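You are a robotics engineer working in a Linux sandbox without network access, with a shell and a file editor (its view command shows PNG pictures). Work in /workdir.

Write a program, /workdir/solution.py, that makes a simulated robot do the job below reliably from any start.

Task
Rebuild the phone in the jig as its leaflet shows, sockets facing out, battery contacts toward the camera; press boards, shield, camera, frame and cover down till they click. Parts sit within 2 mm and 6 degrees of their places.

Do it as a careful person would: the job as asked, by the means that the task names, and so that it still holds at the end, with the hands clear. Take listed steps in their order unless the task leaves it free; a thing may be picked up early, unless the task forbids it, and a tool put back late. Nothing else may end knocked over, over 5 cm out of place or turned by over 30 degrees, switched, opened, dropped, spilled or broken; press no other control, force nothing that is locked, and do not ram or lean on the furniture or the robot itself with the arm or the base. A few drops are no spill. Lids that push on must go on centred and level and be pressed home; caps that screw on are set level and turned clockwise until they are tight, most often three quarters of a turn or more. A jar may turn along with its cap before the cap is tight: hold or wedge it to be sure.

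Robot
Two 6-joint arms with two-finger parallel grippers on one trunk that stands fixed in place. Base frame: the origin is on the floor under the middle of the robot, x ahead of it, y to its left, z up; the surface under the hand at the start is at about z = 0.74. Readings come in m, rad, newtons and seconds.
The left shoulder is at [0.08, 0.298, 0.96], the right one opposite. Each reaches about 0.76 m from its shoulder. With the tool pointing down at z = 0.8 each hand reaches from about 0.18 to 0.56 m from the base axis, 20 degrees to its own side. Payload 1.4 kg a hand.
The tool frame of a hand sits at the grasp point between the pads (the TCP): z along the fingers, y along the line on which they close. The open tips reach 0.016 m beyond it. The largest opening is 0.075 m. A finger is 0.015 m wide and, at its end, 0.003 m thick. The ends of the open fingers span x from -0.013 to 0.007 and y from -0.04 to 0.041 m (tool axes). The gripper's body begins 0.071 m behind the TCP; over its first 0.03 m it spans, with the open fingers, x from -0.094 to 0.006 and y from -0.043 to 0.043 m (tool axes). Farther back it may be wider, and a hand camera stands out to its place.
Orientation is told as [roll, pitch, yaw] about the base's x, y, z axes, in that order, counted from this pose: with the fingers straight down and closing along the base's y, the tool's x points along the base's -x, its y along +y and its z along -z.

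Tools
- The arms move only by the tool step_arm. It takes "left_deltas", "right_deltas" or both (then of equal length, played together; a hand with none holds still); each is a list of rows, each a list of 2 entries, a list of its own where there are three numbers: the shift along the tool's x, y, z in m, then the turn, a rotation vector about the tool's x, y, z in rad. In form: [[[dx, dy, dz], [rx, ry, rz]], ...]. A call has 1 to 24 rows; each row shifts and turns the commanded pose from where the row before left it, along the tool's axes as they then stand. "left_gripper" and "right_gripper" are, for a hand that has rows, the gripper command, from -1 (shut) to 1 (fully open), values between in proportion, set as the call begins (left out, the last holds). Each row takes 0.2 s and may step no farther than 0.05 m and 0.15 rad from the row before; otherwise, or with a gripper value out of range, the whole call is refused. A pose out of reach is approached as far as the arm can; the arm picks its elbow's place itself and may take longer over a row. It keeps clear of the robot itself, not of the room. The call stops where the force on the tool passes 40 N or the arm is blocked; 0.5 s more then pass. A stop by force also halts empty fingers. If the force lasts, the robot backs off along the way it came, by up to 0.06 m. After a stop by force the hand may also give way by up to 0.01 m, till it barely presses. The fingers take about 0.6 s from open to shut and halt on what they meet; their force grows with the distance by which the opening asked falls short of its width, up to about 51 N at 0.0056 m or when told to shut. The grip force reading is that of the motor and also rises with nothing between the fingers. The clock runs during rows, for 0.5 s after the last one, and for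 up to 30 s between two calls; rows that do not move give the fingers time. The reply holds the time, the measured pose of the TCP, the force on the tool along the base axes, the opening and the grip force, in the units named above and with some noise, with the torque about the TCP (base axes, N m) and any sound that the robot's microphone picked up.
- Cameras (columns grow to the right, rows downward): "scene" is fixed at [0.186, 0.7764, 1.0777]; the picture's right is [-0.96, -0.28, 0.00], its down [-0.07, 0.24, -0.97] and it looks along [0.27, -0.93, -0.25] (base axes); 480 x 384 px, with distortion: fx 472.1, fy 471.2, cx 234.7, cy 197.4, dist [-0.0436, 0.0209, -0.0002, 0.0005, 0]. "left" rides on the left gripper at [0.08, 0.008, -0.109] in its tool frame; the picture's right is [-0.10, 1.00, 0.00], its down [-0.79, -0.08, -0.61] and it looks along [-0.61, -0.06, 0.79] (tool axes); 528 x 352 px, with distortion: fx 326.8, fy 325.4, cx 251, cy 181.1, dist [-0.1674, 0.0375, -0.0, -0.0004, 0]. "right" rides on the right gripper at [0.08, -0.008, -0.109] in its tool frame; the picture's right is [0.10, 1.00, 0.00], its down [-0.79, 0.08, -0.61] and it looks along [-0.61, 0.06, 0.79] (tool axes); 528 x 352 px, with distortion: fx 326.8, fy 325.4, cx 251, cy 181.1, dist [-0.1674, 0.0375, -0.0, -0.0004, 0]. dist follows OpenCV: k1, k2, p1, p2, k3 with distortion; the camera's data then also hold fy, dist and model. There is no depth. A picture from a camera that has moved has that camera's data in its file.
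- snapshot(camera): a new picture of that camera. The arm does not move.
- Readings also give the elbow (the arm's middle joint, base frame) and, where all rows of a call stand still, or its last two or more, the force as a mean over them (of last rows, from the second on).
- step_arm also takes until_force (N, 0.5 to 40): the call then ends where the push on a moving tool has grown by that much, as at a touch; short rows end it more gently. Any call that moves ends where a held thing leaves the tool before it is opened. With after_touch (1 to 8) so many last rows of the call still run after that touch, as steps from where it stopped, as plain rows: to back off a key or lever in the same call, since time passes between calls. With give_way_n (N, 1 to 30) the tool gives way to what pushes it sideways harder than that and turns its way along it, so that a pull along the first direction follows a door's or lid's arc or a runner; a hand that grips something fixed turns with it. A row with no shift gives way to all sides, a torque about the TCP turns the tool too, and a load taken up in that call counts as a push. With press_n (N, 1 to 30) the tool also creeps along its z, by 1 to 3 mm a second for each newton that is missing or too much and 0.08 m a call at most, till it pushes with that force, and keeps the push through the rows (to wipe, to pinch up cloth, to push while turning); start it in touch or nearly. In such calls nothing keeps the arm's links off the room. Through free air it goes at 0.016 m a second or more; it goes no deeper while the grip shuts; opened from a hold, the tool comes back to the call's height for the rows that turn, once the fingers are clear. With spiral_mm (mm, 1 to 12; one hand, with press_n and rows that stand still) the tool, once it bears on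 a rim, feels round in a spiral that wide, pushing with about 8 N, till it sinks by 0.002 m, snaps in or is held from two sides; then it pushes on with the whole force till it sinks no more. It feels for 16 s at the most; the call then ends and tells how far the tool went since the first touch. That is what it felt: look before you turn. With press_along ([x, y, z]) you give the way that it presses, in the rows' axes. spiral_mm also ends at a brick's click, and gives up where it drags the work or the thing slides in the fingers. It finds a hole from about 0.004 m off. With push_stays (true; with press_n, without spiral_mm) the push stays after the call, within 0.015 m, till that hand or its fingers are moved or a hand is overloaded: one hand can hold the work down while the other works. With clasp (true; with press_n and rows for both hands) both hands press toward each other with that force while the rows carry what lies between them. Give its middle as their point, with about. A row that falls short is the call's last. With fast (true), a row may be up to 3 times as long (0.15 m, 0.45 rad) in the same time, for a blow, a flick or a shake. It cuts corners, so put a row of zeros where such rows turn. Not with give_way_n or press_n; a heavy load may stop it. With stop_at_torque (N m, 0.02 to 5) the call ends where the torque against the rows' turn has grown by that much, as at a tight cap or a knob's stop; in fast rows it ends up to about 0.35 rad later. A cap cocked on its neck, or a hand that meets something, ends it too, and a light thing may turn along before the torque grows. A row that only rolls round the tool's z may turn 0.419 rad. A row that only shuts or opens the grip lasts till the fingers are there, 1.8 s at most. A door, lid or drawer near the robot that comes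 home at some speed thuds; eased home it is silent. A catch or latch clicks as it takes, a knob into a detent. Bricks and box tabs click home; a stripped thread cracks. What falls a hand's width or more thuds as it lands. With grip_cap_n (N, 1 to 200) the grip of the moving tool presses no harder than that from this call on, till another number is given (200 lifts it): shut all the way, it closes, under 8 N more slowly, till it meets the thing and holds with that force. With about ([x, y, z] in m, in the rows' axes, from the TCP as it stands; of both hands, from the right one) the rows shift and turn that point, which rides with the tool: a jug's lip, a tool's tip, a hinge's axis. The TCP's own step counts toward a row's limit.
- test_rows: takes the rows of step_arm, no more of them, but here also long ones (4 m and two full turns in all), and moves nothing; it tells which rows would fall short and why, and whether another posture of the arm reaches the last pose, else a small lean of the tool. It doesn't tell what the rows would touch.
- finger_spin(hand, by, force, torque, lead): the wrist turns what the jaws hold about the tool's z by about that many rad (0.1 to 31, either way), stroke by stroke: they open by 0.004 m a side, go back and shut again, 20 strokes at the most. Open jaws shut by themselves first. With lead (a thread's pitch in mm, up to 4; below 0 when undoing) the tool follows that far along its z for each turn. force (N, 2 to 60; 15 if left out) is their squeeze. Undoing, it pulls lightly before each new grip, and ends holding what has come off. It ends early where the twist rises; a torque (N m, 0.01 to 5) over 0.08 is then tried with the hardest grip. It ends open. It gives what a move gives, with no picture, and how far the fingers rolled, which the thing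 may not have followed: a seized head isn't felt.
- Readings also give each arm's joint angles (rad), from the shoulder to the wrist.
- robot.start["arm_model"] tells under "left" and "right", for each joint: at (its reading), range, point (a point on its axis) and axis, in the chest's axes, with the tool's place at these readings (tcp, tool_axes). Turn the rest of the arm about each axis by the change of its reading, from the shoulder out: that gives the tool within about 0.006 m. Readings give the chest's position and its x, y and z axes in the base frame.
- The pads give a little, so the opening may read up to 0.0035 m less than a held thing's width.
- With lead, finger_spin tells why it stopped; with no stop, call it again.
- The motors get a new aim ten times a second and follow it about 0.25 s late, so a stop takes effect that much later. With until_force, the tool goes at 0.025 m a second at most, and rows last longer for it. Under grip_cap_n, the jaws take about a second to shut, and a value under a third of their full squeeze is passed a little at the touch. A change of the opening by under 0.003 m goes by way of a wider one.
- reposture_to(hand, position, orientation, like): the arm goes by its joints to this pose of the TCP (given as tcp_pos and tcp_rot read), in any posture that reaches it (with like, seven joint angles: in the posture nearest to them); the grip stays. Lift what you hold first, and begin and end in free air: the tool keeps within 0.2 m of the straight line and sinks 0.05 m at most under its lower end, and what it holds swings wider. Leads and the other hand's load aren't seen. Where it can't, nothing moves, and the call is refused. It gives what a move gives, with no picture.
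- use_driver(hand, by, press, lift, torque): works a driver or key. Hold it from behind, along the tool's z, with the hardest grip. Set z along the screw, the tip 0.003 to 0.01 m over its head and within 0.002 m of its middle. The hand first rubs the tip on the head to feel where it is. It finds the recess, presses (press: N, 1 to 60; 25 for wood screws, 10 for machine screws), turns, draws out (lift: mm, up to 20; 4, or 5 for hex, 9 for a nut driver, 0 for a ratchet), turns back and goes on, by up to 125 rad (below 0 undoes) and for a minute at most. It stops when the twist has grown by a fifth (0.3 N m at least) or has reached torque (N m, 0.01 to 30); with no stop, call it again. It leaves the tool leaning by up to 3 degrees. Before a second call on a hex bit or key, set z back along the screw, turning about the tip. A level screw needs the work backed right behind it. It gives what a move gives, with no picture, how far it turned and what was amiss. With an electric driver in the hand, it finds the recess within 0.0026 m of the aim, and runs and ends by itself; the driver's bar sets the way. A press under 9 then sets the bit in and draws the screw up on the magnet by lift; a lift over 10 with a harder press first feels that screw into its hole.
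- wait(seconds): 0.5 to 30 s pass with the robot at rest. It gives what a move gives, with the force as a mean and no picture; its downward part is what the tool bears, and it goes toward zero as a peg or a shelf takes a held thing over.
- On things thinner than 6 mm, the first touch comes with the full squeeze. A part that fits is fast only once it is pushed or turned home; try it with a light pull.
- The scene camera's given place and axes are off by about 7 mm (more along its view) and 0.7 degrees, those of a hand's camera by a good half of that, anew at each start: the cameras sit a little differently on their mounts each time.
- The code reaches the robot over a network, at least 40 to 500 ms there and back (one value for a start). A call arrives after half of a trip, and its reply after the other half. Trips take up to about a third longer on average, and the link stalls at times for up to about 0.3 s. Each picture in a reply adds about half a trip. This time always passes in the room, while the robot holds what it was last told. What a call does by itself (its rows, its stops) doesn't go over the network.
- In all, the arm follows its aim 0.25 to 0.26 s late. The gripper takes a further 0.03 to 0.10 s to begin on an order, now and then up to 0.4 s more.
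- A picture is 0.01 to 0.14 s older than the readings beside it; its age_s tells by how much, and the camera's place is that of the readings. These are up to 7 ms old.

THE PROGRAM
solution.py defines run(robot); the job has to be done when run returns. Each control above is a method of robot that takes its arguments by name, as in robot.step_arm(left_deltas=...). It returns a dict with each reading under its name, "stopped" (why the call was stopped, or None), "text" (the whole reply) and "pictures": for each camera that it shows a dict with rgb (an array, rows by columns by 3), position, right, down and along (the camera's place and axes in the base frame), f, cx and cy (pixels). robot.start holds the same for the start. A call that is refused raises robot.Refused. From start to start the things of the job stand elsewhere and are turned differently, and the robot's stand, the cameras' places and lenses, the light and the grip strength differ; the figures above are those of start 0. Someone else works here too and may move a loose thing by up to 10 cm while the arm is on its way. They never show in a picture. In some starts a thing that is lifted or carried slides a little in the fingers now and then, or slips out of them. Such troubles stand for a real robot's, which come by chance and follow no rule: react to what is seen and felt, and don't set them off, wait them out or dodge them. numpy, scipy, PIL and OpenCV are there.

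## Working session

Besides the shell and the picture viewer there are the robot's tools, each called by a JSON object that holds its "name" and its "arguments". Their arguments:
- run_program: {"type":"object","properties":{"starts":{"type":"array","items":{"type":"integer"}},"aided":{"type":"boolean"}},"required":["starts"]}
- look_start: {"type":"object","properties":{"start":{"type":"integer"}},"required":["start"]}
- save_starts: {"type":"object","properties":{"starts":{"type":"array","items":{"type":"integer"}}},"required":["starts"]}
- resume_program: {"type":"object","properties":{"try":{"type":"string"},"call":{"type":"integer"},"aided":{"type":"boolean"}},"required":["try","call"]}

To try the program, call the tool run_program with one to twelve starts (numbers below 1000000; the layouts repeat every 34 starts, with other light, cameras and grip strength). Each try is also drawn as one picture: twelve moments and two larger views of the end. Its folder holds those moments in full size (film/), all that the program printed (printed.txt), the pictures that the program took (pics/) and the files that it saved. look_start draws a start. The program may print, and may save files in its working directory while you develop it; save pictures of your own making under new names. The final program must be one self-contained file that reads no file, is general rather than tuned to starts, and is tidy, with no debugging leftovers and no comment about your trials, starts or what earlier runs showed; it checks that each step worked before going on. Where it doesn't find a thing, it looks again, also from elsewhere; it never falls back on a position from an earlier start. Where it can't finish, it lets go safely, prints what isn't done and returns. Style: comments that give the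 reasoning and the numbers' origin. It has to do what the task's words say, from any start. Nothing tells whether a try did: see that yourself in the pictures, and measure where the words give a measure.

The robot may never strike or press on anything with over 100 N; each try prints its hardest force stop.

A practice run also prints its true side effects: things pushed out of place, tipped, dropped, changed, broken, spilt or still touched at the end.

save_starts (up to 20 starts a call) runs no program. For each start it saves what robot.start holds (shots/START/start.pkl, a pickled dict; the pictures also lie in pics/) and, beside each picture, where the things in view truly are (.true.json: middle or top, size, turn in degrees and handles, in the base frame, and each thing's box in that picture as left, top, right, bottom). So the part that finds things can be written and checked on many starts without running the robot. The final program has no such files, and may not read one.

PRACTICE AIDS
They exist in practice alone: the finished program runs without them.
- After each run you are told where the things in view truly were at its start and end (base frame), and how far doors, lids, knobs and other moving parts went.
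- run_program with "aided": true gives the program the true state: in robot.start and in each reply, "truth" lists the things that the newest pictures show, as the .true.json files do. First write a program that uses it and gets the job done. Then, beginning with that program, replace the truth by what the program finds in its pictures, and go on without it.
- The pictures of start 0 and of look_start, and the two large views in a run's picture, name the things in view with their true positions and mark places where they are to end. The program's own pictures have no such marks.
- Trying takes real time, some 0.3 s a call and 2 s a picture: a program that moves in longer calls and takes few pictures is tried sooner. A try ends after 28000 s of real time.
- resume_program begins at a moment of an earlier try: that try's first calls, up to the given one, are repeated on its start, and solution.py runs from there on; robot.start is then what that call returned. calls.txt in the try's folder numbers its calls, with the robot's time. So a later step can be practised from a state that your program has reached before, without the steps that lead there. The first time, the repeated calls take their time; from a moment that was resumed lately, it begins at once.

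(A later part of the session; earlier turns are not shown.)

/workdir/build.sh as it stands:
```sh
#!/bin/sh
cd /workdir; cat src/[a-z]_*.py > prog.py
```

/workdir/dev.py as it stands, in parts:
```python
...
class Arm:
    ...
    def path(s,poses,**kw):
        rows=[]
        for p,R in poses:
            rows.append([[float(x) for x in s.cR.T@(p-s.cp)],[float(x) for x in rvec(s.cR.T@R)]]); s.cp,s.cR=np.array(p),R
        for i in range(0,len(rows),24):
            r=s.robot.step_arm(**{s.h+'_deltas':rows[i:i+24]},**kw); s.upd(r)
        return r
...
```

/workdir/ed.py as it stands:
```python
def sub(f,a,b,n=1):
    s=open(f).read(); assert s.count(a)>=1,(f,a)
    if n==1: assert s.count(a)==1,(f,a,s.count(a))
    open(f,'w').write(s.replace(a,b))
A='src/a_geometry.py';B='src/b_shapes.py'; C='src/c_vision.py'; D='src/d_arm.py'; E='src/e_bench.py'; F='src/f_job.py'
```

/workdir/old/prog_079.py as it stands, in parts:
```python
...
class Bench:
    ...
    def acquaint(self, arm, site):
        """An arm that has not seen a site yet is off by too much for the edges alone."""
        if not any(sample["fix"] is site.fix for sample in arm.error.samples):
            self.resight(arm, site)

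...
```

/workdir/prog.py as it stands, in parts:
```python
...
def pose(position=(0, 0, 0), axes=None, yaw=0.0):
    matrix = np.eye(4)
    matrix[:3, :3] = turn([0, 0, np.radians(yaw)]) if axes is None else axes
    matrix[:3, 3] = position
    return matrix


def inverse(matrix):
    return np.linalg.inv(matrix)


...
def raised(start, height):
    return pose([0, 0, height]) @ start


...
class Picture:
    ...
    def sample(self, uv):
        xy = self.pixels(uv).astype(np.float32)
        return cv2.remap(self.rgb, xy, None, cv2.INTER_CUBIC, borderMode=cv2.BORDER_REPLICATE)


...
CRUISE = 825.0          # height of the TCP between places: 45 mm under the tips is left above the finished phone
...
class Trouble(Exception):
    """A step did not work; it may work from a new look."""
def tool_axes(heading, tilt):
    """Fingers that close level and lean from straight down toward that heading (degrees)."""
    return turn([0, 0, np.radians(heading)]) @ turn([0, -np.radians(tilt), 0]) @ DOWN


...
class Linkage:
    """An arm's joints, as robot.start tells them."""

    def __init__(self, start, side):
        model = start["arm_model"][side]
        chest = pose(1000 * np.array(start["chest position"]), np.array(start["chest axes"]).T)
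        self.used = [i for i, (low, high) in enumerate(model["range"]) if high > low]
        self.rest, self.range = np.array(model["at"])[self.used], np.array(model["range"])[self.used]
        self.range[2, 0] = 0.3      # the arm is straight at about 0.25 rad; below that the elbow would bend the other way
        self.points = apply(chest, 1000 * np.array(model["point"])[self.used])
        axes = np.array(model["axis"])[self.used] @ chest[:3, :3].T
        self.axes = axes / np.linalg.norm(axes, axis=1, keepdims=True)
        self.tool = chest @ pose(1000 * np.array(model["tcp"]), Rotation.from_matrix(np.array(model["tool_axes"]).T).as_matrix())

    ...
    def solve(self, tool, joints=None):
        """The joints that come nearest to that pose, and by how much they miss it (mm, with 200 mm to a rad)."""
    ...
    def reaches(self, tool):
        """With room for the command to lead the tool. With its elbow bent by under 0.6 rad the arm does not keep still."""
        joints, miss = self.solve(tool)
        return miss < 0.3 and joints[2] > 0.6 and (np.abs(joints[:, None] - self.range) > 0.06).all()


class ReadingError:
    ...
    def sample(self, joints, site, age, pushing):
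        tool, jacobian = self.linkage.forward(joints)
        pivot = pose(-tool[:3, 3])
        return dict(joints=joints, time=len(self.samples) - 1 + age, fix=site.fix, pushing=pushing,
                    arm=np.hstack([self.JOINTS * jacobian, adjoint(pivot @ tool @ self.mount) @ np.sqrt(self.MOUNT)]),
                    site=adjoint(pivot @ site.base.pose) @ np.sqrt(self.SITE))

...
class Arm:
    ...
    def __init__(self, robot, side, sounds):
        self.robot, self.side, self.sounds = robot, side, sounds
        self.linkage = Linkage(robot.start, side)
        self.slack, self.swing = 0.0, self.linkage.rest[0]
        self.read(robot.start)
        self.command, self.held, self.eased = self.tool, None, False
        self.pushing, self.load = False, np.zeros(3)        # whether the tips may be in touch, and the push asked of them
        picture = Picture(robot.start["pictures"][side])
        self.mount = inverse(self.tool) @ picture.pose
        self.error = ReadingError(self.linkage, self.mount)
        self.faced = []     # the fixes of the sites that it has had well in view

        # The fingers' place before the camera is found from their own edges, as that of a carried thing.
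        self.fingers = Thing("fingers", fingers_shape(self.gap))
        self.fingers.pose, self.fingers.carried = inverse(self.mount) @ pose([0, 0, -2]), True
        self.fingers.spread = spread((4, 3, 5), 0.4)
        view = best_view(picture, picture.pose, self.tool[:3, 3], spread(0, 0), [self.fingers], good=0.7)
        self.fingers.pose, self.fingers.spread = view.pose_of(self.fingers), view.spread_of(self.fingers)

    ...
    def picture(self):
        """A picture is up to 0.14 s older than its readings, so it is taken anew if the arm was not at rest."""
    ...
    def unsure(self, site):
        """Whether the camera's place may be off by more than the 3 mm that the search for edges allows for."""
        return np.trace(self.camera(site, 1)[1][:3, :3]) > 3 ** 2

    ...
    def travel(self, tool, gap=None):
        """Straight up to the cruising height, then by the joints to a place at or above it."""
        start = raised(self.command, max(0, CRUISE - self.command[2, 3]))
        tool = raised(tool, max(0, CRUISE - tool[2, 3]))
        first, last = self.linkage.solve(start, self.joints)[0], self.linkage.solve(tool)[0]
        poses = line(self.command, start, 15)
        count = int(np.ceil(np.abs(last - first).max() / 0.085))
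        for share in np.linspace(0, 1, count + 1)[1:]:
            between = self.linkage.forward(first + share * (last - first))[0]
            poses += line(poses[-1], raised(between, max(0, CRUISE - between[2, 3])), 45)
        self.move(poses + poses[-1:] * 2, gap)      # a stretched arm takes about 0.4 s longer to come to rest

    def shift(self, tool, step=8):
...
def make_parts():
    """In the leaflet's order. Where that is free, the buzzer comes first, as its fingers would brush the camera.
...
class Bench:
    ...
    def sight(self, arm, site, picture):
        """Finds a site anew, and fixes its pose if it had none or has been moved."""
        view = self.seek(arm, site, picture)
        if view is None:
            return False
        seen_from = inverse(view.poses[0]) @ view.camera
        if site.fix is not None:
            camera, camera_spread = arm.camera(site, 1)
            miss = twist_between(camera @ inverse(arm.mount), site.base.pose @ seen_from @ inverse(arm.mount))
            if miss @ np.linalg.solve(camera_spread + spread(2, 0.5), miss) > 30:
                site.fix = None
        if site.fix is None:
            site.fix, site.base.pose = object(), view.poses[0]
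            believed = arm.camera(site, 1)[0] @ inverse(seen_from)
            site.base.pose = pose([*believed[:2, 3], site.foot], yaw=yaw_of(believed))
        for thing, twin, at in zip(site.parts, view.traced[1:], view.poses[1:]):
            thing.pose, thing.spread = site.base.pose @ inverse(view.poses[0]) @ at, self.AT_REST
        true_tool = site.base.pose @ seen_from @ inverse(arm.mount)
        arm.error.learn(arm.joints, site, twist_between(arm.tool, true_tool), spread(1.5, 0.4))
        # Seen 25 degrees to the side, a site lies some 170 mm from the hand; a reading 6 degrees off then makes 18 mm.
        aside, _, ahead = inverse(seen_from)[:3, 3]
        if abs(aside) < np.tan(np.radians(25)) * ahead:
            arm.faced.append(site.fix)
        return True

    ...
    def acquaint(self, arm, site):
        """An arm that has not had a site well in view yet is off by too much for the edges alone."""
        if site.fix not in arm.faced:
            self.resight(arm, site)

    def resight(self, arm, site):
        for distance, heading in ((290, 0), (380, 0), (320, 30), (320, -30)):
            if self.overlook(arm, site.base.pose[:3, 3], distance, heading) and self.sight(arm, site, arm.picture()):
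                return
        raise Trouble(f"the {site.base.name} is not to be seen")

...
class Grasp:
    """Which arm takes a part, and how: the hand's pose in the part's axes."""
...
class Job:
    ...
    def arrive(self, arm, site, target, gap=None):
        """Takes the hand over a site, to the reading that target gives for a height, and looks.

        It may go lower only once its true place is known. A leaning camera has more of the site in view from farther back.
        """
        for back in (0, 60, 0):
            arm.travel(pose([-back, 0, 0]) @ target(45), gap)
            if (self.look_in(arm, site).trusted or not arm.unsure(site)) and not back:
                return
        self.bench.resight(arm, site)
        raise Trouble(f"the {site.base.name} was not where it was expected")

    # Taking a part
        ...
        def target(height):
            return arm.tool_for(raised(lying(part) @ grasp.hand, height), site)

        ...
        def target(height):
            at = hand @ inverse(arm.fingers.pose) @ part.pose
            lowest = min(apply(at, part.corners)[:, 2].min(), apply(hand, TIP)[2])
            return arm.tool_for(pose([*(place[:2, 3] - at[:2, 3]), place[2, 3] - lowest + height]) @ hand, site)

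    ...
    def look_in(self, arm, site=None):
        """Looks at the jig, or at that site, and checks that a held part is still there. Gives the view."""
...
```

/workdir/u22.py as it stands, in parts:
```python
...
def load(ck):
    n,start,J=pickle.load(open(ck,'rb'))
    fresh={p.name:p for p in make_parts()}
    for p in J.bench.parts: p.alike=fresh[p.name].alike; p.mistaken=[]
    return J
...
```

View /workdir/v/m.png

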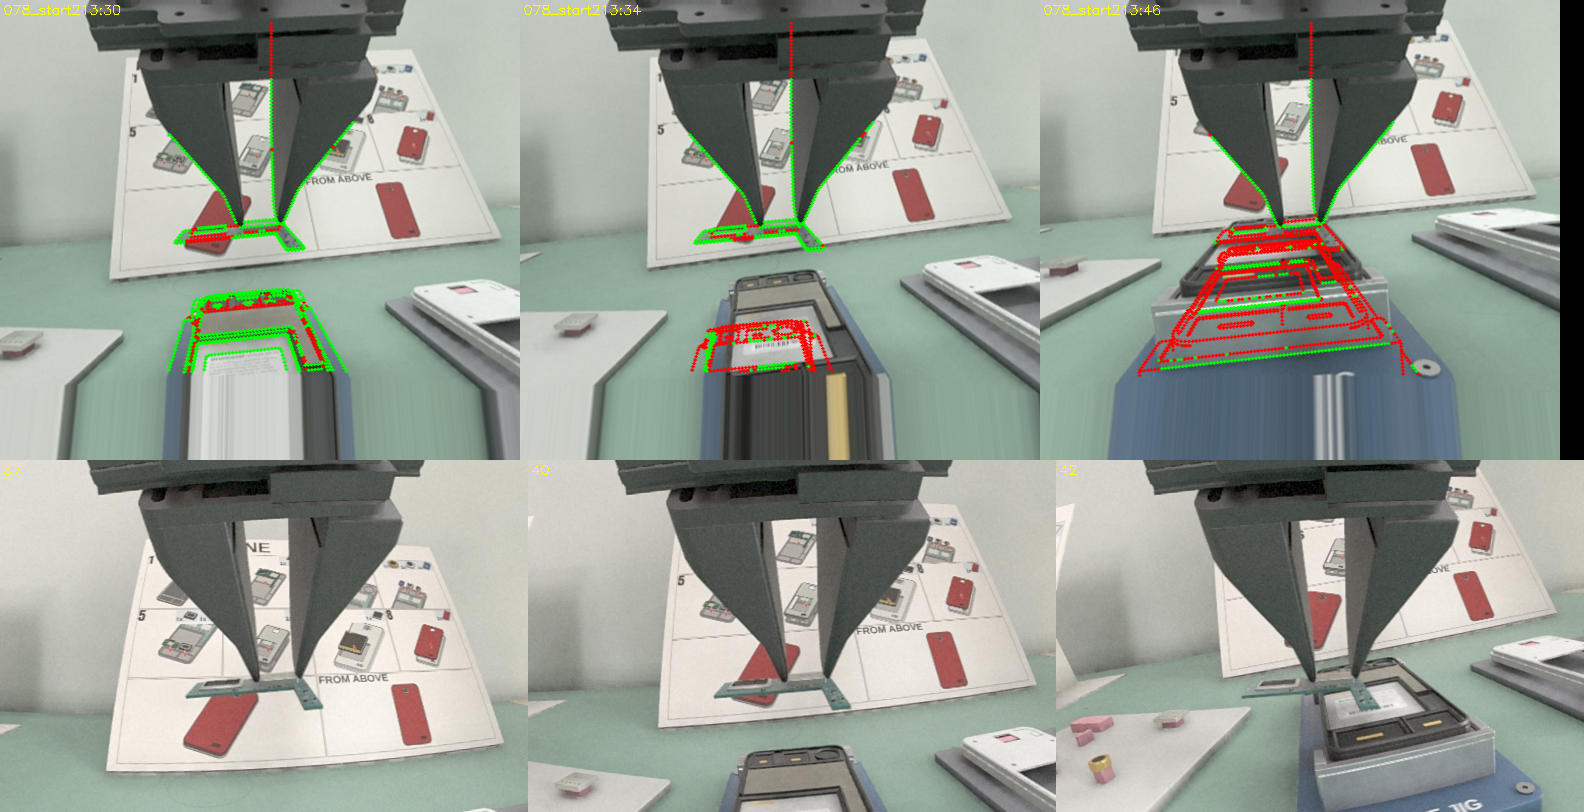

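```bash
cd /workdir; cat > k2.py <<'E'
import pickle,glob,numpy as np,prog as P
from prog import *
st=pickle.load(open(sorted(glob.glob('shots/*/start.pkl'))[0],'rb'))
L={s:P.Linkage(st,s) for s in('left','right')}
parts={p.name:p for p in make_parts()}
class A: pass
def elbow(side,part,at,tilt,heading=0):
    part.site=A(); part.site.base=A(); part.site.base.name='x'
    g=Grasp(None,part,heading,tilt); out=[]
    for h in (0,45):
        t=raised(at@g.hand,h); j,m=L[side].solve(t); out.append(j[2] if m<0.3 else 0)
    return '%.2f/%.2f'%tuple(out)
for jig in [(523,-102),(573,-52),(523,-52),(573,-2),(623,48),(573,98)]:
    ch=pose((*jig,764),yaw=-90); p=parts['logic board']
    print(jig,'L logic seat',[elbow('left',p,ch@p.seat,t) for t in (40,45,50)],'bay',[elbow('left',p,ch@pose((0,-16,5.1)),t) for t in (40,45,50)],
      'bay-30',[elbow('left',p,ch@pose((0,-16,5.1),yaw=-30),t) for t in (35,40,45)])
    p=parts['buzzer']; print('     L buzzer seat',[elbow('left',p,ch@p.seat,t) for t in (40,45,50)],'bay',[elbow('left',p,ch@pose((-4.4,-15.6,3.1)),t) for t in (40,45,50)], 'R',[elbow('right',p,ch@p.seat,t) for t in (30,40,50)])
    p=parts['cover']; print('     R cover seat',[elbow('right',p,ch@p.seat,t) for t in (30,40,45,50)])
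E
python3 k2.py; for f in runs/078_*/printed.txt; do echo $(echo $f | cut -c15-17) $(grep -m1 'sight.*jig' $f | sed 's/.*array(//;s/), .*//') $(grep '^pick\[' $f | awk '{printf "%s:%s%s ", substr($2,1,3), substr($(NF-2),1,1), $NF}'); done; grep -h '^ look' runs/078_*/printed.txt | grep -o 'lag[0-9.]*' | sort | uniq -c | sort -k2.4 -n | tail -8
```

```text
(523, -102) L logic seat ['0.00/0.00', '0.54/0.33', '0.80/0.74'] bay ['0.55/0.00', '0.82/0.74', '0.99/0.94'] bay-30 ['0.78/0.68', '1.03/0.97', '1.21/1.17']
     L buzzer seat ['0.00/0.00', '0.00/0.00', '0.40/0.00'] bay ['0.91/0.83', '1.07/1.01', '1.19/1.16'] R ['1.31/1.24', '1.58/1.54', '1.80/1.77']
     R cover seat ['1.70/1.64', '1.91/1.87', '2.01/1.97', '2.10/2.07']
(573, -52) L logic seat ['0.00/0.00', '0.56/0.41', '0.84/0.78'] bay ['0.60/0.43', '0.86/0.79', '1.04/1.00'] bay-30 ['0.71/0.59', '0.99/0.92', '1.18/1.14']
     L buzzer seat ['0.00/0.00', '0.00/0.00', '0.42/0.00'] bay ['0.93/0.86', '1.10/1.05', '1.23/1.20'] R ['0.55/0.00', '1.09/1.03', '1.38/1.35']
     R cover seat ['1.24/1.17', '1.52/1.47', '1.63/1.59', '1.73/1.70']
(523, -52) L logic seat ['0.88/0.80', '1.06/1.00', '1.20/1.16'] bay ['1.07/1.00', '1.21/1.16', '1.33/1.29'] bay-30 ['1.15/1.09', '1.33/1.28', '1.47/1.43']
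     L buzzer seat ['0.56/0.36', '0.84/0.77', '1.02/0.97'] bay ['1.26/1.21', '1.38/1.34', '1.48/1.45'] R ['1.13/1.06', '1.44/1.39', '1.66/1.64']
     R cover seat ['1.54/1.48', '1.76/1.71', '1.86/1.82', '1.95/1.92']
(573, -2) L logic seat ['0.81/0.73', '1.02/0.97', '1.18/1.14'] bay ['1.04/0.98', '1.20/1.15', '1.33/1.30'] bay-30 ['1.06/0.99', '1.25/1.20', '1.40/1.37']
     L buzzer seat ['0.00/0.00', '0.76/0.68', '0.97/0.92'] bay ['1.23/1.18', '1.37/1.33', '1.48/1.45'] R ['0.00/0.00', '0.81/0.73', '1.18/1.15']
     R cover seat ['0.98/0.89', '1.31/1.26', '1.44/1.39', '1.55/1.51']
(623, 48) L logic seat ['0.56/0.34', '0.87/0.80', '1.06/1.02'] bay ['0.90/0.82', '1.09/1.04', '1.24/1.21'] bay-30 ['0.85/0.76', '1.08/1.03', '1.26/1.22']
     L buzzer seat ['0.00/0.00', '0.42/0.00', '0.79/0.74'] bay ['1.11/1.06', '1.27/1.23', '1.40/1.37'] R ['0.00/0.00', '0.00/0.00', '0.00/0.00']
     R cover seat ['0.00/0.00', '0.42/0.00', '0.79/0.71', '0.99/0.94']
(573, 98) L logic seat ['1.32/1.27', '1.46/1.42', '1.57/1.55'] bay ['1.48/1.43', '1.60/1.56', '1.70/1.68'] bay-30 ['1.44/1.38', '1.58/1.53', '1.70/1.66']
     L buzzer seat ['1.14/1.08', '1.29/1.25', '1.42/1.39'] bay ['1.61/1.56', '1.72/1.68', '1.82/1.79'] R ['0.00/0.00', '0.00/0.00', '0.00/0.00']
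     R cover seat ['0.00/0.00', '0.49/0.00', '0.79/0.71', '0.98/0.93']
196 [575., -5., 764.] log:l45 shi:l40 buz:l50 buz:l50 buz:r45 cam:l45 ear:l50 por:l25 spe:l30 fra:r35 bat:r30 cov:r35
199 [578., 44., 764.] log:l35 shi:l30 buz:l40 cam:l40 ear:l40 por:l20 spe:l20 fra:r40 bat:r40 cov:r45
207 [575., -45., 764.] log:l50 shi:l50 buz:r40 cam:l50 ear:l50 por:l35 spe:l40 fra:r30 bat:r20 bat:r30 cov:r30
208 [588., -59., 764.] log:l50 shi:l45 buz:r40 cam:r40 ear:r45 por:l30 spe:r20 fra:r25 bat:r20 bat:r25 cov:r25
209 [569., 54., 764.] log:l40 shi:l35 shi:l35 buz:l45 buz:l45 cam:l45 ear:l45 por:l20 spe:l25 fra:r45 bat:r45 cov:r45
213 [507., -92., 764.] log:l50 log:r20 shi:r50 buz:r35 cam:r50 ear:l50 ear:l50 ear:r25 por:l40 spe:r30 fra:r20 bat:r20 cov:r20
215 [580., -59., 764.] log:l50 shi:l50 buz:r40 cam:r50 ear:l50 ear:r40 ear:r40 por:l35 spe:r30 fra:r25 bat:r20 bat:r25 bat:r25 cov:r25
216 [580., -47., 764.] log:r50 log:r35 shi:r40 buz:r40 cam:r40
218 [589., -50., 764.] log:l50 log:l50 shi:l45 buz:r45 cam:r40 cam:r40 ear:r45 por:l30 spe:r25 spe:r20 fra:r30 bat:r30 cov:r30
229 [583., 85., 764.] log:l30 shi:l25 buz:l35 cam:l30 ear:l35 por:l20 spe:l20 fra:l30 bat:l20 cov:l35
231 [567., -50., 764.] log:l50 shi:l50 buz:r40 cam:r45 ear:l50 por:l35 spe:r30 fra:r30 bat:r25 cov:r30
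236 [565., 108., 764.] log:l30 shi:l30 buz:l40 cam:l40 ear:l40 por:l20 spe:l20 fra:l30 bat:r50 cov:l35 cov:l30 cov:l30 cov:l30
    110 lag1.0
    122 lag0.2
    154 lag0.7
    154 lag0.8
    196 lag0.3
    211 lag0.6
    247 lag0.4
    259 lag0.5
```

```bash
cd /workdir; cat > k3.py <<'E'
import json,pickle,glob,re,os,numpy as np,prog as P
from scipy.spatial.transform import Rotation as R
for run in sorted(glob.glob('runs/078_*'))+['runs/080_start247']:
    ck=sorted(glob.glob(run+'/ck_*.pkl'))[0]
    n,st,J=pickle.load(open(ck,'rb'))
    arms={a.side[0]:a for a in J.bench.arms}; out=[]
    for l in open(run+'/printed.txt'):
        m=re.match(r' look\[(\d+)\] (\w) .*? lag([\d.]+) q([\d.]+) d \[(.*?)\] (.*)',l)
        if not m or not os.path.exists(f'{run}/z/{int(m[1]):03d}.pkl'): continue
        v=pickle.load(open(f'{run}/z/{int(m[1]):03d}.pkl','rb')); a=arms[m[2]]
        t=v.picture.pose@P.inverse(a.mount); j,mm=a.linkage.solve(t)
        d=np.linalg.norm([float(x) for x in m[5].split()][:3])
        if j[2]<0.74: out.append(f'{m[1]}{m[2]}:{j[2]:.2f},z{t[2,3]:.0f},q{m[4]},d{d:.0f}')
    print(run[5:],np.round(st['chest position'],3),len(out),' '.join(out[:14]))
E
python3 k3.py; grep -n "def chassis_shape" -A26 src/b_shapes.py; grep -n "def logic_shape" -A14 src/b_shapes.py; grep -n "def jig_shape" -A14 src/b_shapes.py; grep -n "def white_board_shape" -A14 src/b_shapes.py
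```

```text
078_start196 [-0.   -0.    0.96] 7 55l:0.67,z830,q0.68,d1 415r:0.65,z832,q0.71,d3 667l:0.71,z831,q0.71,d1 746r:0.74,z845,q0.68,d0 794r:0.71,z827,q0.65,d1 798r:0.72,z857,q0.52,d0 874r:0.72,z847,q0.77,d0
078_start199 [-0.    0.    0.96] 7 44l:0.71,z830,q0.73,d1 97l:0.68,z830,q0.69,d1 128l:0.72,z829,q0.70,d0 177l:0.66,z831,q0.72,d0 250l:0.69,z829,q0.71,d0 256l:0.66,z830,q0.70,d0 322l:0.65,z829,q0.71,d0
078_start207 [0.   0.   0.96] 16 29l:0.67,z835,q0.54,d3 48l:0.65,z816,q0.67,d2 268l:0.71,z838,q0.67,d0 303l:0.69,z811,q0.72,d0 305l:0.61,z822,q0.70,d1 329l:0.42,z832,q0.66,d1 332l:0.36,z798,q0.67,d2 336l:0.36,z794,q0.67,d1 338l:0.34,z791,q0.67,d1 421l:0.72,z829,q0.69,d1 481r:0.70,z843,q0.71,d1 517r:0.69,z831,q0.68,d1 546r:0.68,z846,q0.74,d1 630r:0.70,z831,q0.68,d0
078_start208 [-0.    0.    0.96] 13 94l:0.72,z831,q0.70,d1 122l:0.72,z829,q0.71,d1 173r:0.67,z830,q0.66,d1 175r:0.74,z814,q0.64,d3 248r:0.69,z831,q0.67,d1 273r:0.69,z831,q0.66,d1 275r:0.67,z831,q0.66,d1 329r:0.65,z831,q0.64,d1 705r:0.69,z848,q0.55,d0 730r:0.67,z847,q0.54,d0 803r:0.67,z831,q0.51,d1 819r:0.73,z853,q0.74,d0 881r:0.66,z850,q0.67,d0
078_start209 [ 0.   -0.    0.96] 4 280l:0.63,z830,q0.70,d1 348l:0.63,z831,q0.71,d1 403l:0.63,z829,q0.72,d0 620r:0.72,z843,q0.75,d1
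078_start213 [0.   0.   0.96] 6 30l:0.33,z806,q0.66,d9 34l:0.60,z830,q0.13,d5 46l:0.65,z777,q0.20,d8 469r:0.66,z826,q0.70,d1 518l:0.66,z827,q0.71,d6 657r:0.74,z847,q0.64,d1
078_start215 [-0.   -0.    0.96] 30 120l:0.72,z830,q0.65,d0 247r:0.71,z831,q0.66,d1 277l:0.36,z841,q0.69,d4 281l:0.35,z806,q0.66,d1 283l:0.34,z806,q0.67,d1 291l:0.39,z800,q0.66,d1 301l:0.69,z813,q0.72,d1 305l:0.70,z827,q0.70,d0 428r:0.70,z829,q0.68,d1 579r:0.68,z847,q0.62,d1 680r:0.70,z830,q0.61,d1 705r:0.40,z813,q0.29,d35 709r:0.49,z808,q0.45,d5 721r:0.45,z803,q0.42,d2
078_start216 [0.   0.   0.96] 8 34r:0.64,z831,q0.63,d2 38r:0.64,z831,q0.59,d1 80r:0.70,z831,q0.71,d1 206r:0.68,z833,q0.67,d0 259r:0.73,z832,q0.69,d0 261r:0.69,z833,q0.65,d1 271r:0.74,z832,q0.70,d1 281r:0.70,z832,q0.80,d2
078_start218 [-0.    0.    0.96] 21 232r:0.68,z830,q0.77,d3 309r:0.65,z836,q0.63,d0 313r:0.74,z793,q0.68,d0 315r:0.74,z789,q0.69,d0 321r:0.73,z784,q0.70,d0 373r:0.64,z831,q0.76,d0 434r:0.63,z831,q0.78,d1 463r:0.71,z831,q0.71,d1 600r:0.66,z831,q0.66,d0 602r:0.71,z823,q0.67,d1 627r:0.66,z830,q0.67,d1 629r:0.70,z823,q0.66,d0 651r:0.48,z837,q0.67,d1 660r:0.64,z792,q0.64,d2
078_start229 [-0.   -0.    0.96] 4 176l:0.70,z829,q0.65,d2 232l:0.69,z831,q0.64,d1 269l:0.70,z828,q0.67,d1 555l:0.74,z837,q0.62,d2
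078_start231 [0.   0.   0.96] 7 26l:0.74,z833,q0.54,d4 45l:0.69,z814,q0.70,d2 47l:0.63,z818,q0.74,d1 95l:0.63,z831,q0.78,d2 118l:0.64,z828,q0.74,d0 380r:0.61,z829,q0.72,d1 382r:0.60,z823,q0.73,d1
078_start236 [ 0.   -0.    0.96] 14 19l:0.64,z833,q0.61,d6 22l:0.71,z789,q0.75,d1 25l:0.69,z782,q0.72,d0 92l:0.74,z831,q0.74,d1 94l:0.71,z829,q0.71,d1 112l:0.74,z826,q0.73,d0 114l:0.72,z825,q0.70,d0 172l:0.67,z828,q0.72,d0 174l:0.66,z825,q0.71,d0 242l:0.65,z832,q0.71,d0 244l:0.66,z827,q0.71,d0 324l:0.65,z830,q0.71,d1 326l:0.67,z824,q0.72,d0 633r:0.74,z811,q0.64,d1
080_start247 [0.   0.   0.96] 1 26l:0.38,z807,q0.16,d18
90:def chassis_shape():
91-    gold, bed, rib, rib_side = (160, 128, 70), (62, 62, 52), (43, 43, 39), (26, 26, 23)
92-    pockets = [(span(6, 8.65, -17.5, 46.5), 0), (span(7.5, 7.5, 0, 46.2), 0), (span(7.1, 7.1, 17.2, 46.85), 7.1),
93-               (span(13.5, 7.85, -10.4, -48.05), 0), (span(10, 7.85, 14.05, -48.05), 0), (span(21, 24.05, -4.45, -15.6), 0)]
94-    bevelled = [(3.1, 0, 0.85), (3.6, 0, 0.85), (4.9, 0, 0.1)]
95-    return [block(span(27.4, 57.5), 0, 3.1, (39, 38, 35), rib_side, 6.6),
96-            *wall(span(27.4, 57.5), 6.6, [(3.1, 0, 1.3), (4.2, 0, 1.3), (5.1, 0.9, 1.3)], rib, rib_side),
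97-            *(piece for limits, radius in pockets for piece in wall(limits, radius, bevelled, rib, rib_side)),
98-            block((-24.7, 24.7, 10.9, 35.6), 3.1, 5, bed, DARK), block((18.6, 24.7, -19.1, 10.9), 3.1, 5, bed, DARK),
99-            patch(span(20.15, 23.2, -4.45, -15.6), 3.11, (135, 137, 135)),
100-            patch(span(15.6, 12.6, -4.4, -15.1), 3.14, (160, 162, 160), 1.5),
101-            patch(span(1.9, 1.05, -17.5, 46.5), 3.14, gold), patch(span(2.45, 1.05, 0, 46.2), 3.14, gold),
102-            patch(span(4.9, 1.05, -10.4, -48.05), 3.14, gold), patch(span(3.5, 1.05, 14.05, -48.05), 3.14, gold)]
103-
104-
105-def white_board_shape():
106-    posts = [(2.8, 4.35, -56, -14), (3.3, 3.3, 40, -14), (5.8, 3.85, 22, -60), (6.35, 4.1, 34, 56),
107-             (3.85, 3.8, -8, -14), (8.4, 3.8, -42, -60), (16.9, 7.1, -46, 54.4), (1.85, 5.9, -24.55, 29.2)]
108-    return [block(span(84.55, 84.55), 0, 5.6, (165, 165, 162), (100, 104, 95), 5.6),
109-            *(block(span(*post), 5.6, 13.5, PINK, PINK_SIDE) for post in posts)]
110-
111-
112-def grey_board_shape():
113-    return [block(span(84.65, 99.8), 0, 5.6, (105, 108, 112, 1), (70, 72, 75, 1), 5.6),
114-            block(span(15, 12.1, 0, -76), 5.6, 13.5, PINK, PINK_SIDE)]
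115-
116-
117:def logic_shape():
118-    teal, teal_side, fence = (42, 78, 72), (34, 60, 54), (150, 150, 140, 1)
119-    return [block((-24.55, 24.55, 2.05, 27.1), 0, 0.75, teal, teal_side), block((18.45, 24.55, -27.1, 2.05), 0, 0.75, teal, teal_side),
120-            block(span(8, 7.1, 13, 14.85), 0.75, 3.1, SILVER, SILVER_SIDE),
121-            block(span(8.2, 6, -11.1, 14.85), 0.75, 2.4, fence, fence), patch(span(7.8, 5.6, -11.1, 14.85), 2.4, (38, 42, 42))]
122-
123-
124-def shield_shape():
125-    return [block(span(10.25, 8.3), 0, 2.65, (155, 155, 138, 1), SILVER_SIDE),
126-            *(patch(span(0.4, 0.4, 3.5 * i, -4.3), 2.65, CHIP) for i in range(-2, 3))]
127-
128-
129-def buzzer_shape():
130-    return [disc(5.35, 0, 4.45, (140, 112, 60, 1), (80, 65, 31, 1)), disc(3.65, 4.45, 4.45, CHIP, CHIP)]
131-
79:def jig_shape():
80-    blue, steel, steel_side = (50, 68, 92), (120, 122, 115, 1), (75, 84, 84)
81-    solids = [block(span(41.8, 79.8), -24, -16.9, blue, (32, 50, 70), 5.5), block(span(22, 48), -16.9, 0, blue, blue)]
82-    solids += [disc(3, -15.35, -15.35, (130, 132, 130), x=36.1 * i, y=74.1 * j) for i in BOTH for j in BOTH]
83-    for j in BOTH:
84-        solids += [block(span(32.1, 7.05, y=54.95 * j), -16.9, 0.7, (62, 63, 59), steel_side),
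85-                   block(span(32.1, 1.65, y=60.35 * j), 0.7, 1.35, steel, steel_side)]
86-        solids += [block(span(1.65, 5.4, 30.45 * i, 53.3 * j), 0.7, 1.35, steel, steel_side) for i in BOTH]
87-    return solids
88-
89-
90-def chassis_shape():
91-    gold, bed, rib, rib_side = (160, 128, 70), (62, 62, 52), (43, 43, 39), (26, 26, 23)
92-    pockets = [(span(6, 8.65, -17.5, 46.5), 0), (span(7.5, 7.5, 0, 46.2), 0), (span(7.1, 7.1, 17.2, 46.85), 7.1),
93-               (span(13.5, 7.85, -10.4, -48.05), 0), (span(10, 7.85, 14.05, -48.05), 0), (span(21, 24.05, -4.45, -15.6), 0)]
105:def white_board_shape():
106-    posts = [(2.8, 4.35, -56, -14), (3.3, 3.3, 40, -14), (5.8, 3.85, 22, -60), (6.35, 4.1, 34, 56),
107-             (3.85, 3.8, -8, -14), (8.4, 3.8, -42, -60), (16.9, 7.1, -46, 54.4), (1.85, 5.9, -24.55, 29.2)]
108-    return [block(span(84.55, 84.55), 0, 5.6, (165, 165, 162), (100, 104, 95), 5.6),
109-            *(block(span(*post), 5.6, 13.5, PINK, PINK_SIDE) for post in posts)]
110-
111-
112-def grey_board_shape():
113-    return [block(span(84.65, 99.8), 0, 5.6, (105, 108, 112, 1), (70, 72, 75, 1), 5.6),
114-            block(span(15, 12.1, 0, -76), 5.6, 13.5, PINK, PINK_SIDE)]
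115-
116-
117-def logic_shape():
118-    teal, teal_side, fence = (42, 78, 72), (34, 60, 54), (150, 150, 140, 1)
119-    return [block((-24.55, 24.55, 2.05, 27.1), 0, 0.75, teal, teal_side), block((18.45, 24.55, -27.1, 2.05), 0, 0.75, teal, teal_side),
```

```bash
cd /workdir; cat > e64.py <<'E'
from ed import *
sub(D,'''        self.faced = []     # the fixes of the sites that it has had well in view
''','')
sub(E,'''        # Seen 25 degrees to the side, a site lies some 170 mm from the hand; a reading 6 degrees off then makes 18 mm.
        aside, _, ahead = inverse(seen_from)[:3, 3]
        if abs(aside) < np.tan(np.radians(25)) * ahead:
            arm.faced.append(site.fix)
''','')
sub(E,'''        """An arm that has not had a site well in view yet is off by too much for the edges alone."""
        if site.fix not in arm.faced:
''','''        """An arm that has not seen a site yet is off by too much for the edges alone."""
        if not any(sample["fix"] is site.fix for sample in arm.error.samples):
''')
sub(D,'''        """Straight up to the cruising height, then by the joints to a place at or above it."""
        start = raised(self.command, max(0, CRUISE - self.command[2, 3]))
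        tool = raised(tool, max(0, CRUISE - tool[2, 3]))
''','''        """Straight up to the cruising height, then by the joints to a place at or above it.

        An arm that arrives nearly straight goes on swinging by some 20 mm. So it stops short, and leaves the rest to slower moves.
        """
        start = raised(self.command, max(0, CRUISE - self.command[2, 3]))
        tool = raised(tool, max(0, CRUISE - tool[2, 3]))
        inward = (self.linkage.points[0] - tool[:3, 3]) * [1, 1, 0]
        for _ in range(8):
            if self.linkage.solve(tool)[0][2] < Linkage.BENT:
                tool = pose(4 * inward / np.linalg.norm(inward)) @ tool
''')
sub(D,'''    """An arm's joints, as robot.start tells them."""

''','''    """An arm's joints, as robot.start tells them."""

    BENT = 0.6      # rad; with its elbow bent by less, the arm does not keep still

''')
sub(D,'''        """With room for the command to lead the tool. With its elbow bent by under 0.6 rad the arm does not keep still."""
        joints, miss = self.solve(tool)
        return miss < 0.3 and joints[2] > 0.6 and''','''        """With room for the command to lead the tool."""
        joints, miss = self.solve(tool)
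        return miss < 0.3 and joints[2] > self.BENT and''')
sub(F,'''        It may go lower only once its true place is known. A leaning camera has more of the site in view from farther back.
        """
        for back in (0, 60, 0):
            arm.travel(pose([-back, 0, 0]) @ target(45), gap)
            if (self.look_in(arm, site).trusted or not arm.unsure(site)) and not back:
                return
        self.bench.resight(arm, site)
        raise Trouble(f"the {site.base.name} was not where it was expected")
''','''        It may go lower only once its true place is known. So if the picture does not fit, it looks from 60 mm farther
        back, where the arm is steadier and a leaning camera has more of the site in view, and then comes again.
        """
        for back in (0, 60, 0):
            arm.travel(pose([-back, 0, 0]) @ target(45), gap)
            if self.look_in(arm, site).trusted and not back:
                return
        if arm.unsure(site):
            self.bench.resight(arm, site)
            raise Trouble(f"the {site.base.name} was not where it was expected")
''')
E
python3 e64.py; ./build.sh; python3 -c "import prog"; diff old/prog_079.py prog.py; cat > k4.py <<'E'
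import pickle,glob,numpy as np,prog as P
n,st,J=pickle.load(open(sorted(glob.glob('runs/080_start247/ck_*.pkl'))[0],'rb'))
a=J.bench.arms[0]; got=[]
a.move=lambda poses,gap=None: got.append(poses)
for x in (480,520,530,540,560):
    t=P.pose([x,-100,805],P.tool_axes(0,45)); a.travel(t); e=got[-1][-1]
    print(x,a.linkage.solve(P.raised(t,20))[0][2].round(2),e[:3,3].round(),a.linkage.solve(e)[0][2].round(2),len(got[-1]))
E
python3 k4.py
```

```text
694a695,696
>     BENT = 0.6      # rad; with its elbow bent by less, the arm does not keep still
> 
731c733
<         """With room for the command to lead the tool. With its elbow bent by under 0.6 rad the arm does not keep still."""
---
>         """With room for the command to lead the tool."""
733c735
<         return miss < 0.3 and joints[2] > 0.6 and (np.abs(joints[:, None] - self.range) > 0.06).all()
---
>         return miss < 0.3 and joints[2] > self.BENT and (np.abs(joints[:, None] - self.range) > 0.06).all()
836a839,842
>     def unsure(self, site):
>         """Whether the camera's place may be off by more than the 3 mm that the search for edges allows for."""
>         return np.trace(self.camera(site, 1)[1][:3, :3]) > 3 ** 2
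> 
890c896,899
<         """Straight up to the cruising height, then by the joints to a place at or above it."""
---
>         """Straight up to the cruising height, then by the joints to a place at or above it.
> 
>         An arm that arrives nearly straight goes on swinging by some 20 mm. So it stops short, and leaves the rest to slower moves.
>         """
892a902,905
>         inward = (self.linkage.points[0] - tool[:3, 3]) * [1, 1, 0]
>         for _ in range(8):
>             if self.linkage.solve(tool)[0][2] < Linkage.BENT:
>                 tool = pose(4 * inward / np.linalg.norm(inward)) @ tool
1200c1213
<         unsure = np.trace(camera_spread[:3, :3]) > 3 ** 2
---
>         unsure = arm.unsure(site)
1373a1387,1400
>     def arrive(self, arm, site, target, gap=None):
>         """Takes the hand over a site, to the reading that target gives for a height, and looks.
> 
>         It may go lower only once its true place is known. So if the picture does not fit, it looks from 60 mm farther
>         back, where the arm is steadier and a leaning camera has more of the site in view, and then comes again.
>         """
>         for back in (0, 60, 0):
>             arm.travel(pose([-back, 0, 0]) @ target(45), gap)
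>             if self.look_in(arm, site).trusted and not back:
>                 return
>         if arm.unsure(site):
>             self.bench.resight(arm, site)
>             raise Trouble(f"the {site.base.name} was not where it was expected")
> 
1531,1532c1558
<         arm.travel(target(45))
<         bench.look(arm, site)
---
>         self.arrive(arm, site, target)
1537,1539c1563,1567
<         self.let_go(part, site)
<         part.pose = pose([*part.pose[:2, 3], place[2, 3]], yaw=yaw_of(part.pose))
<         part.spread = spread((2, 2, 0.1), (0.5, 0.5, 5))
---
>         try:
>             self.let_go(part, site)
>         finally:    # it comes to lie level also if the hand is stopped on its way up
>             part.pose = pose([*part.pose[:2, 3], place[2, 3]], yaw=yaw_of(part.pose))
>             part.spread = spread((2, 2, 0.1), (0.5, 0.5, 5))
1559c1587,1588
<     def look_in(self, arm):
---
>     def look_in(self, arm, site=None):
>         """Looks at the jig, or at that site, and checks that a held part is still there. Gives the view."""
1566c1595
<         view = self.bench.look(arm, self.jig)
---
>         view = self.bench.look(arm, site or self.jig)
1569a1599
>         return view
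1600,1601c1630
<         arm.travel(target(45))
<         self.look_in(arm)
---
>         self.arrive(arm, self.jig, target)
1808a1838,1841
> 
>         def target(height):
>             return arm.tool_for(raised(hand, height), self.jig)
> 
1811,1813c1844,1845
<         arm.travel(arm.tool_for(raised(hand, 45), self.jig), 0)
<         self.look_in(arm)
<         arm.shift(arm.tool_for(raised(hand, 13), self.jig))
---
>         self.arrive(arm, self.jig, target, 0)
>         arm.shift(target(13))
1815c1847
<             arm.creep(arm.tool_for(raised(hand, height), self.jig), pose(point), (window, window, window, 3, 3, 3))
---
>             arm.creep(target(height), pose(point), (window, window, window, 3, 3, 3))
480 1.12 [ 480. -100.  825.] 1.12 12
520 0.86 [ 520. -100.  825.] 0.86 12
530 0.78 [ 530. -100.  825.] 0.78 13
540 0.67 [ 540. -100.  825.] 0.67 14
560 0.3 [551. -92. 825.] 0.64 14
```

```bash
cd /workdir; cp prog.py solution.py; cp prog.py old/prog_081.py; python3 -c "import solution"
```

```text
(no output)
```

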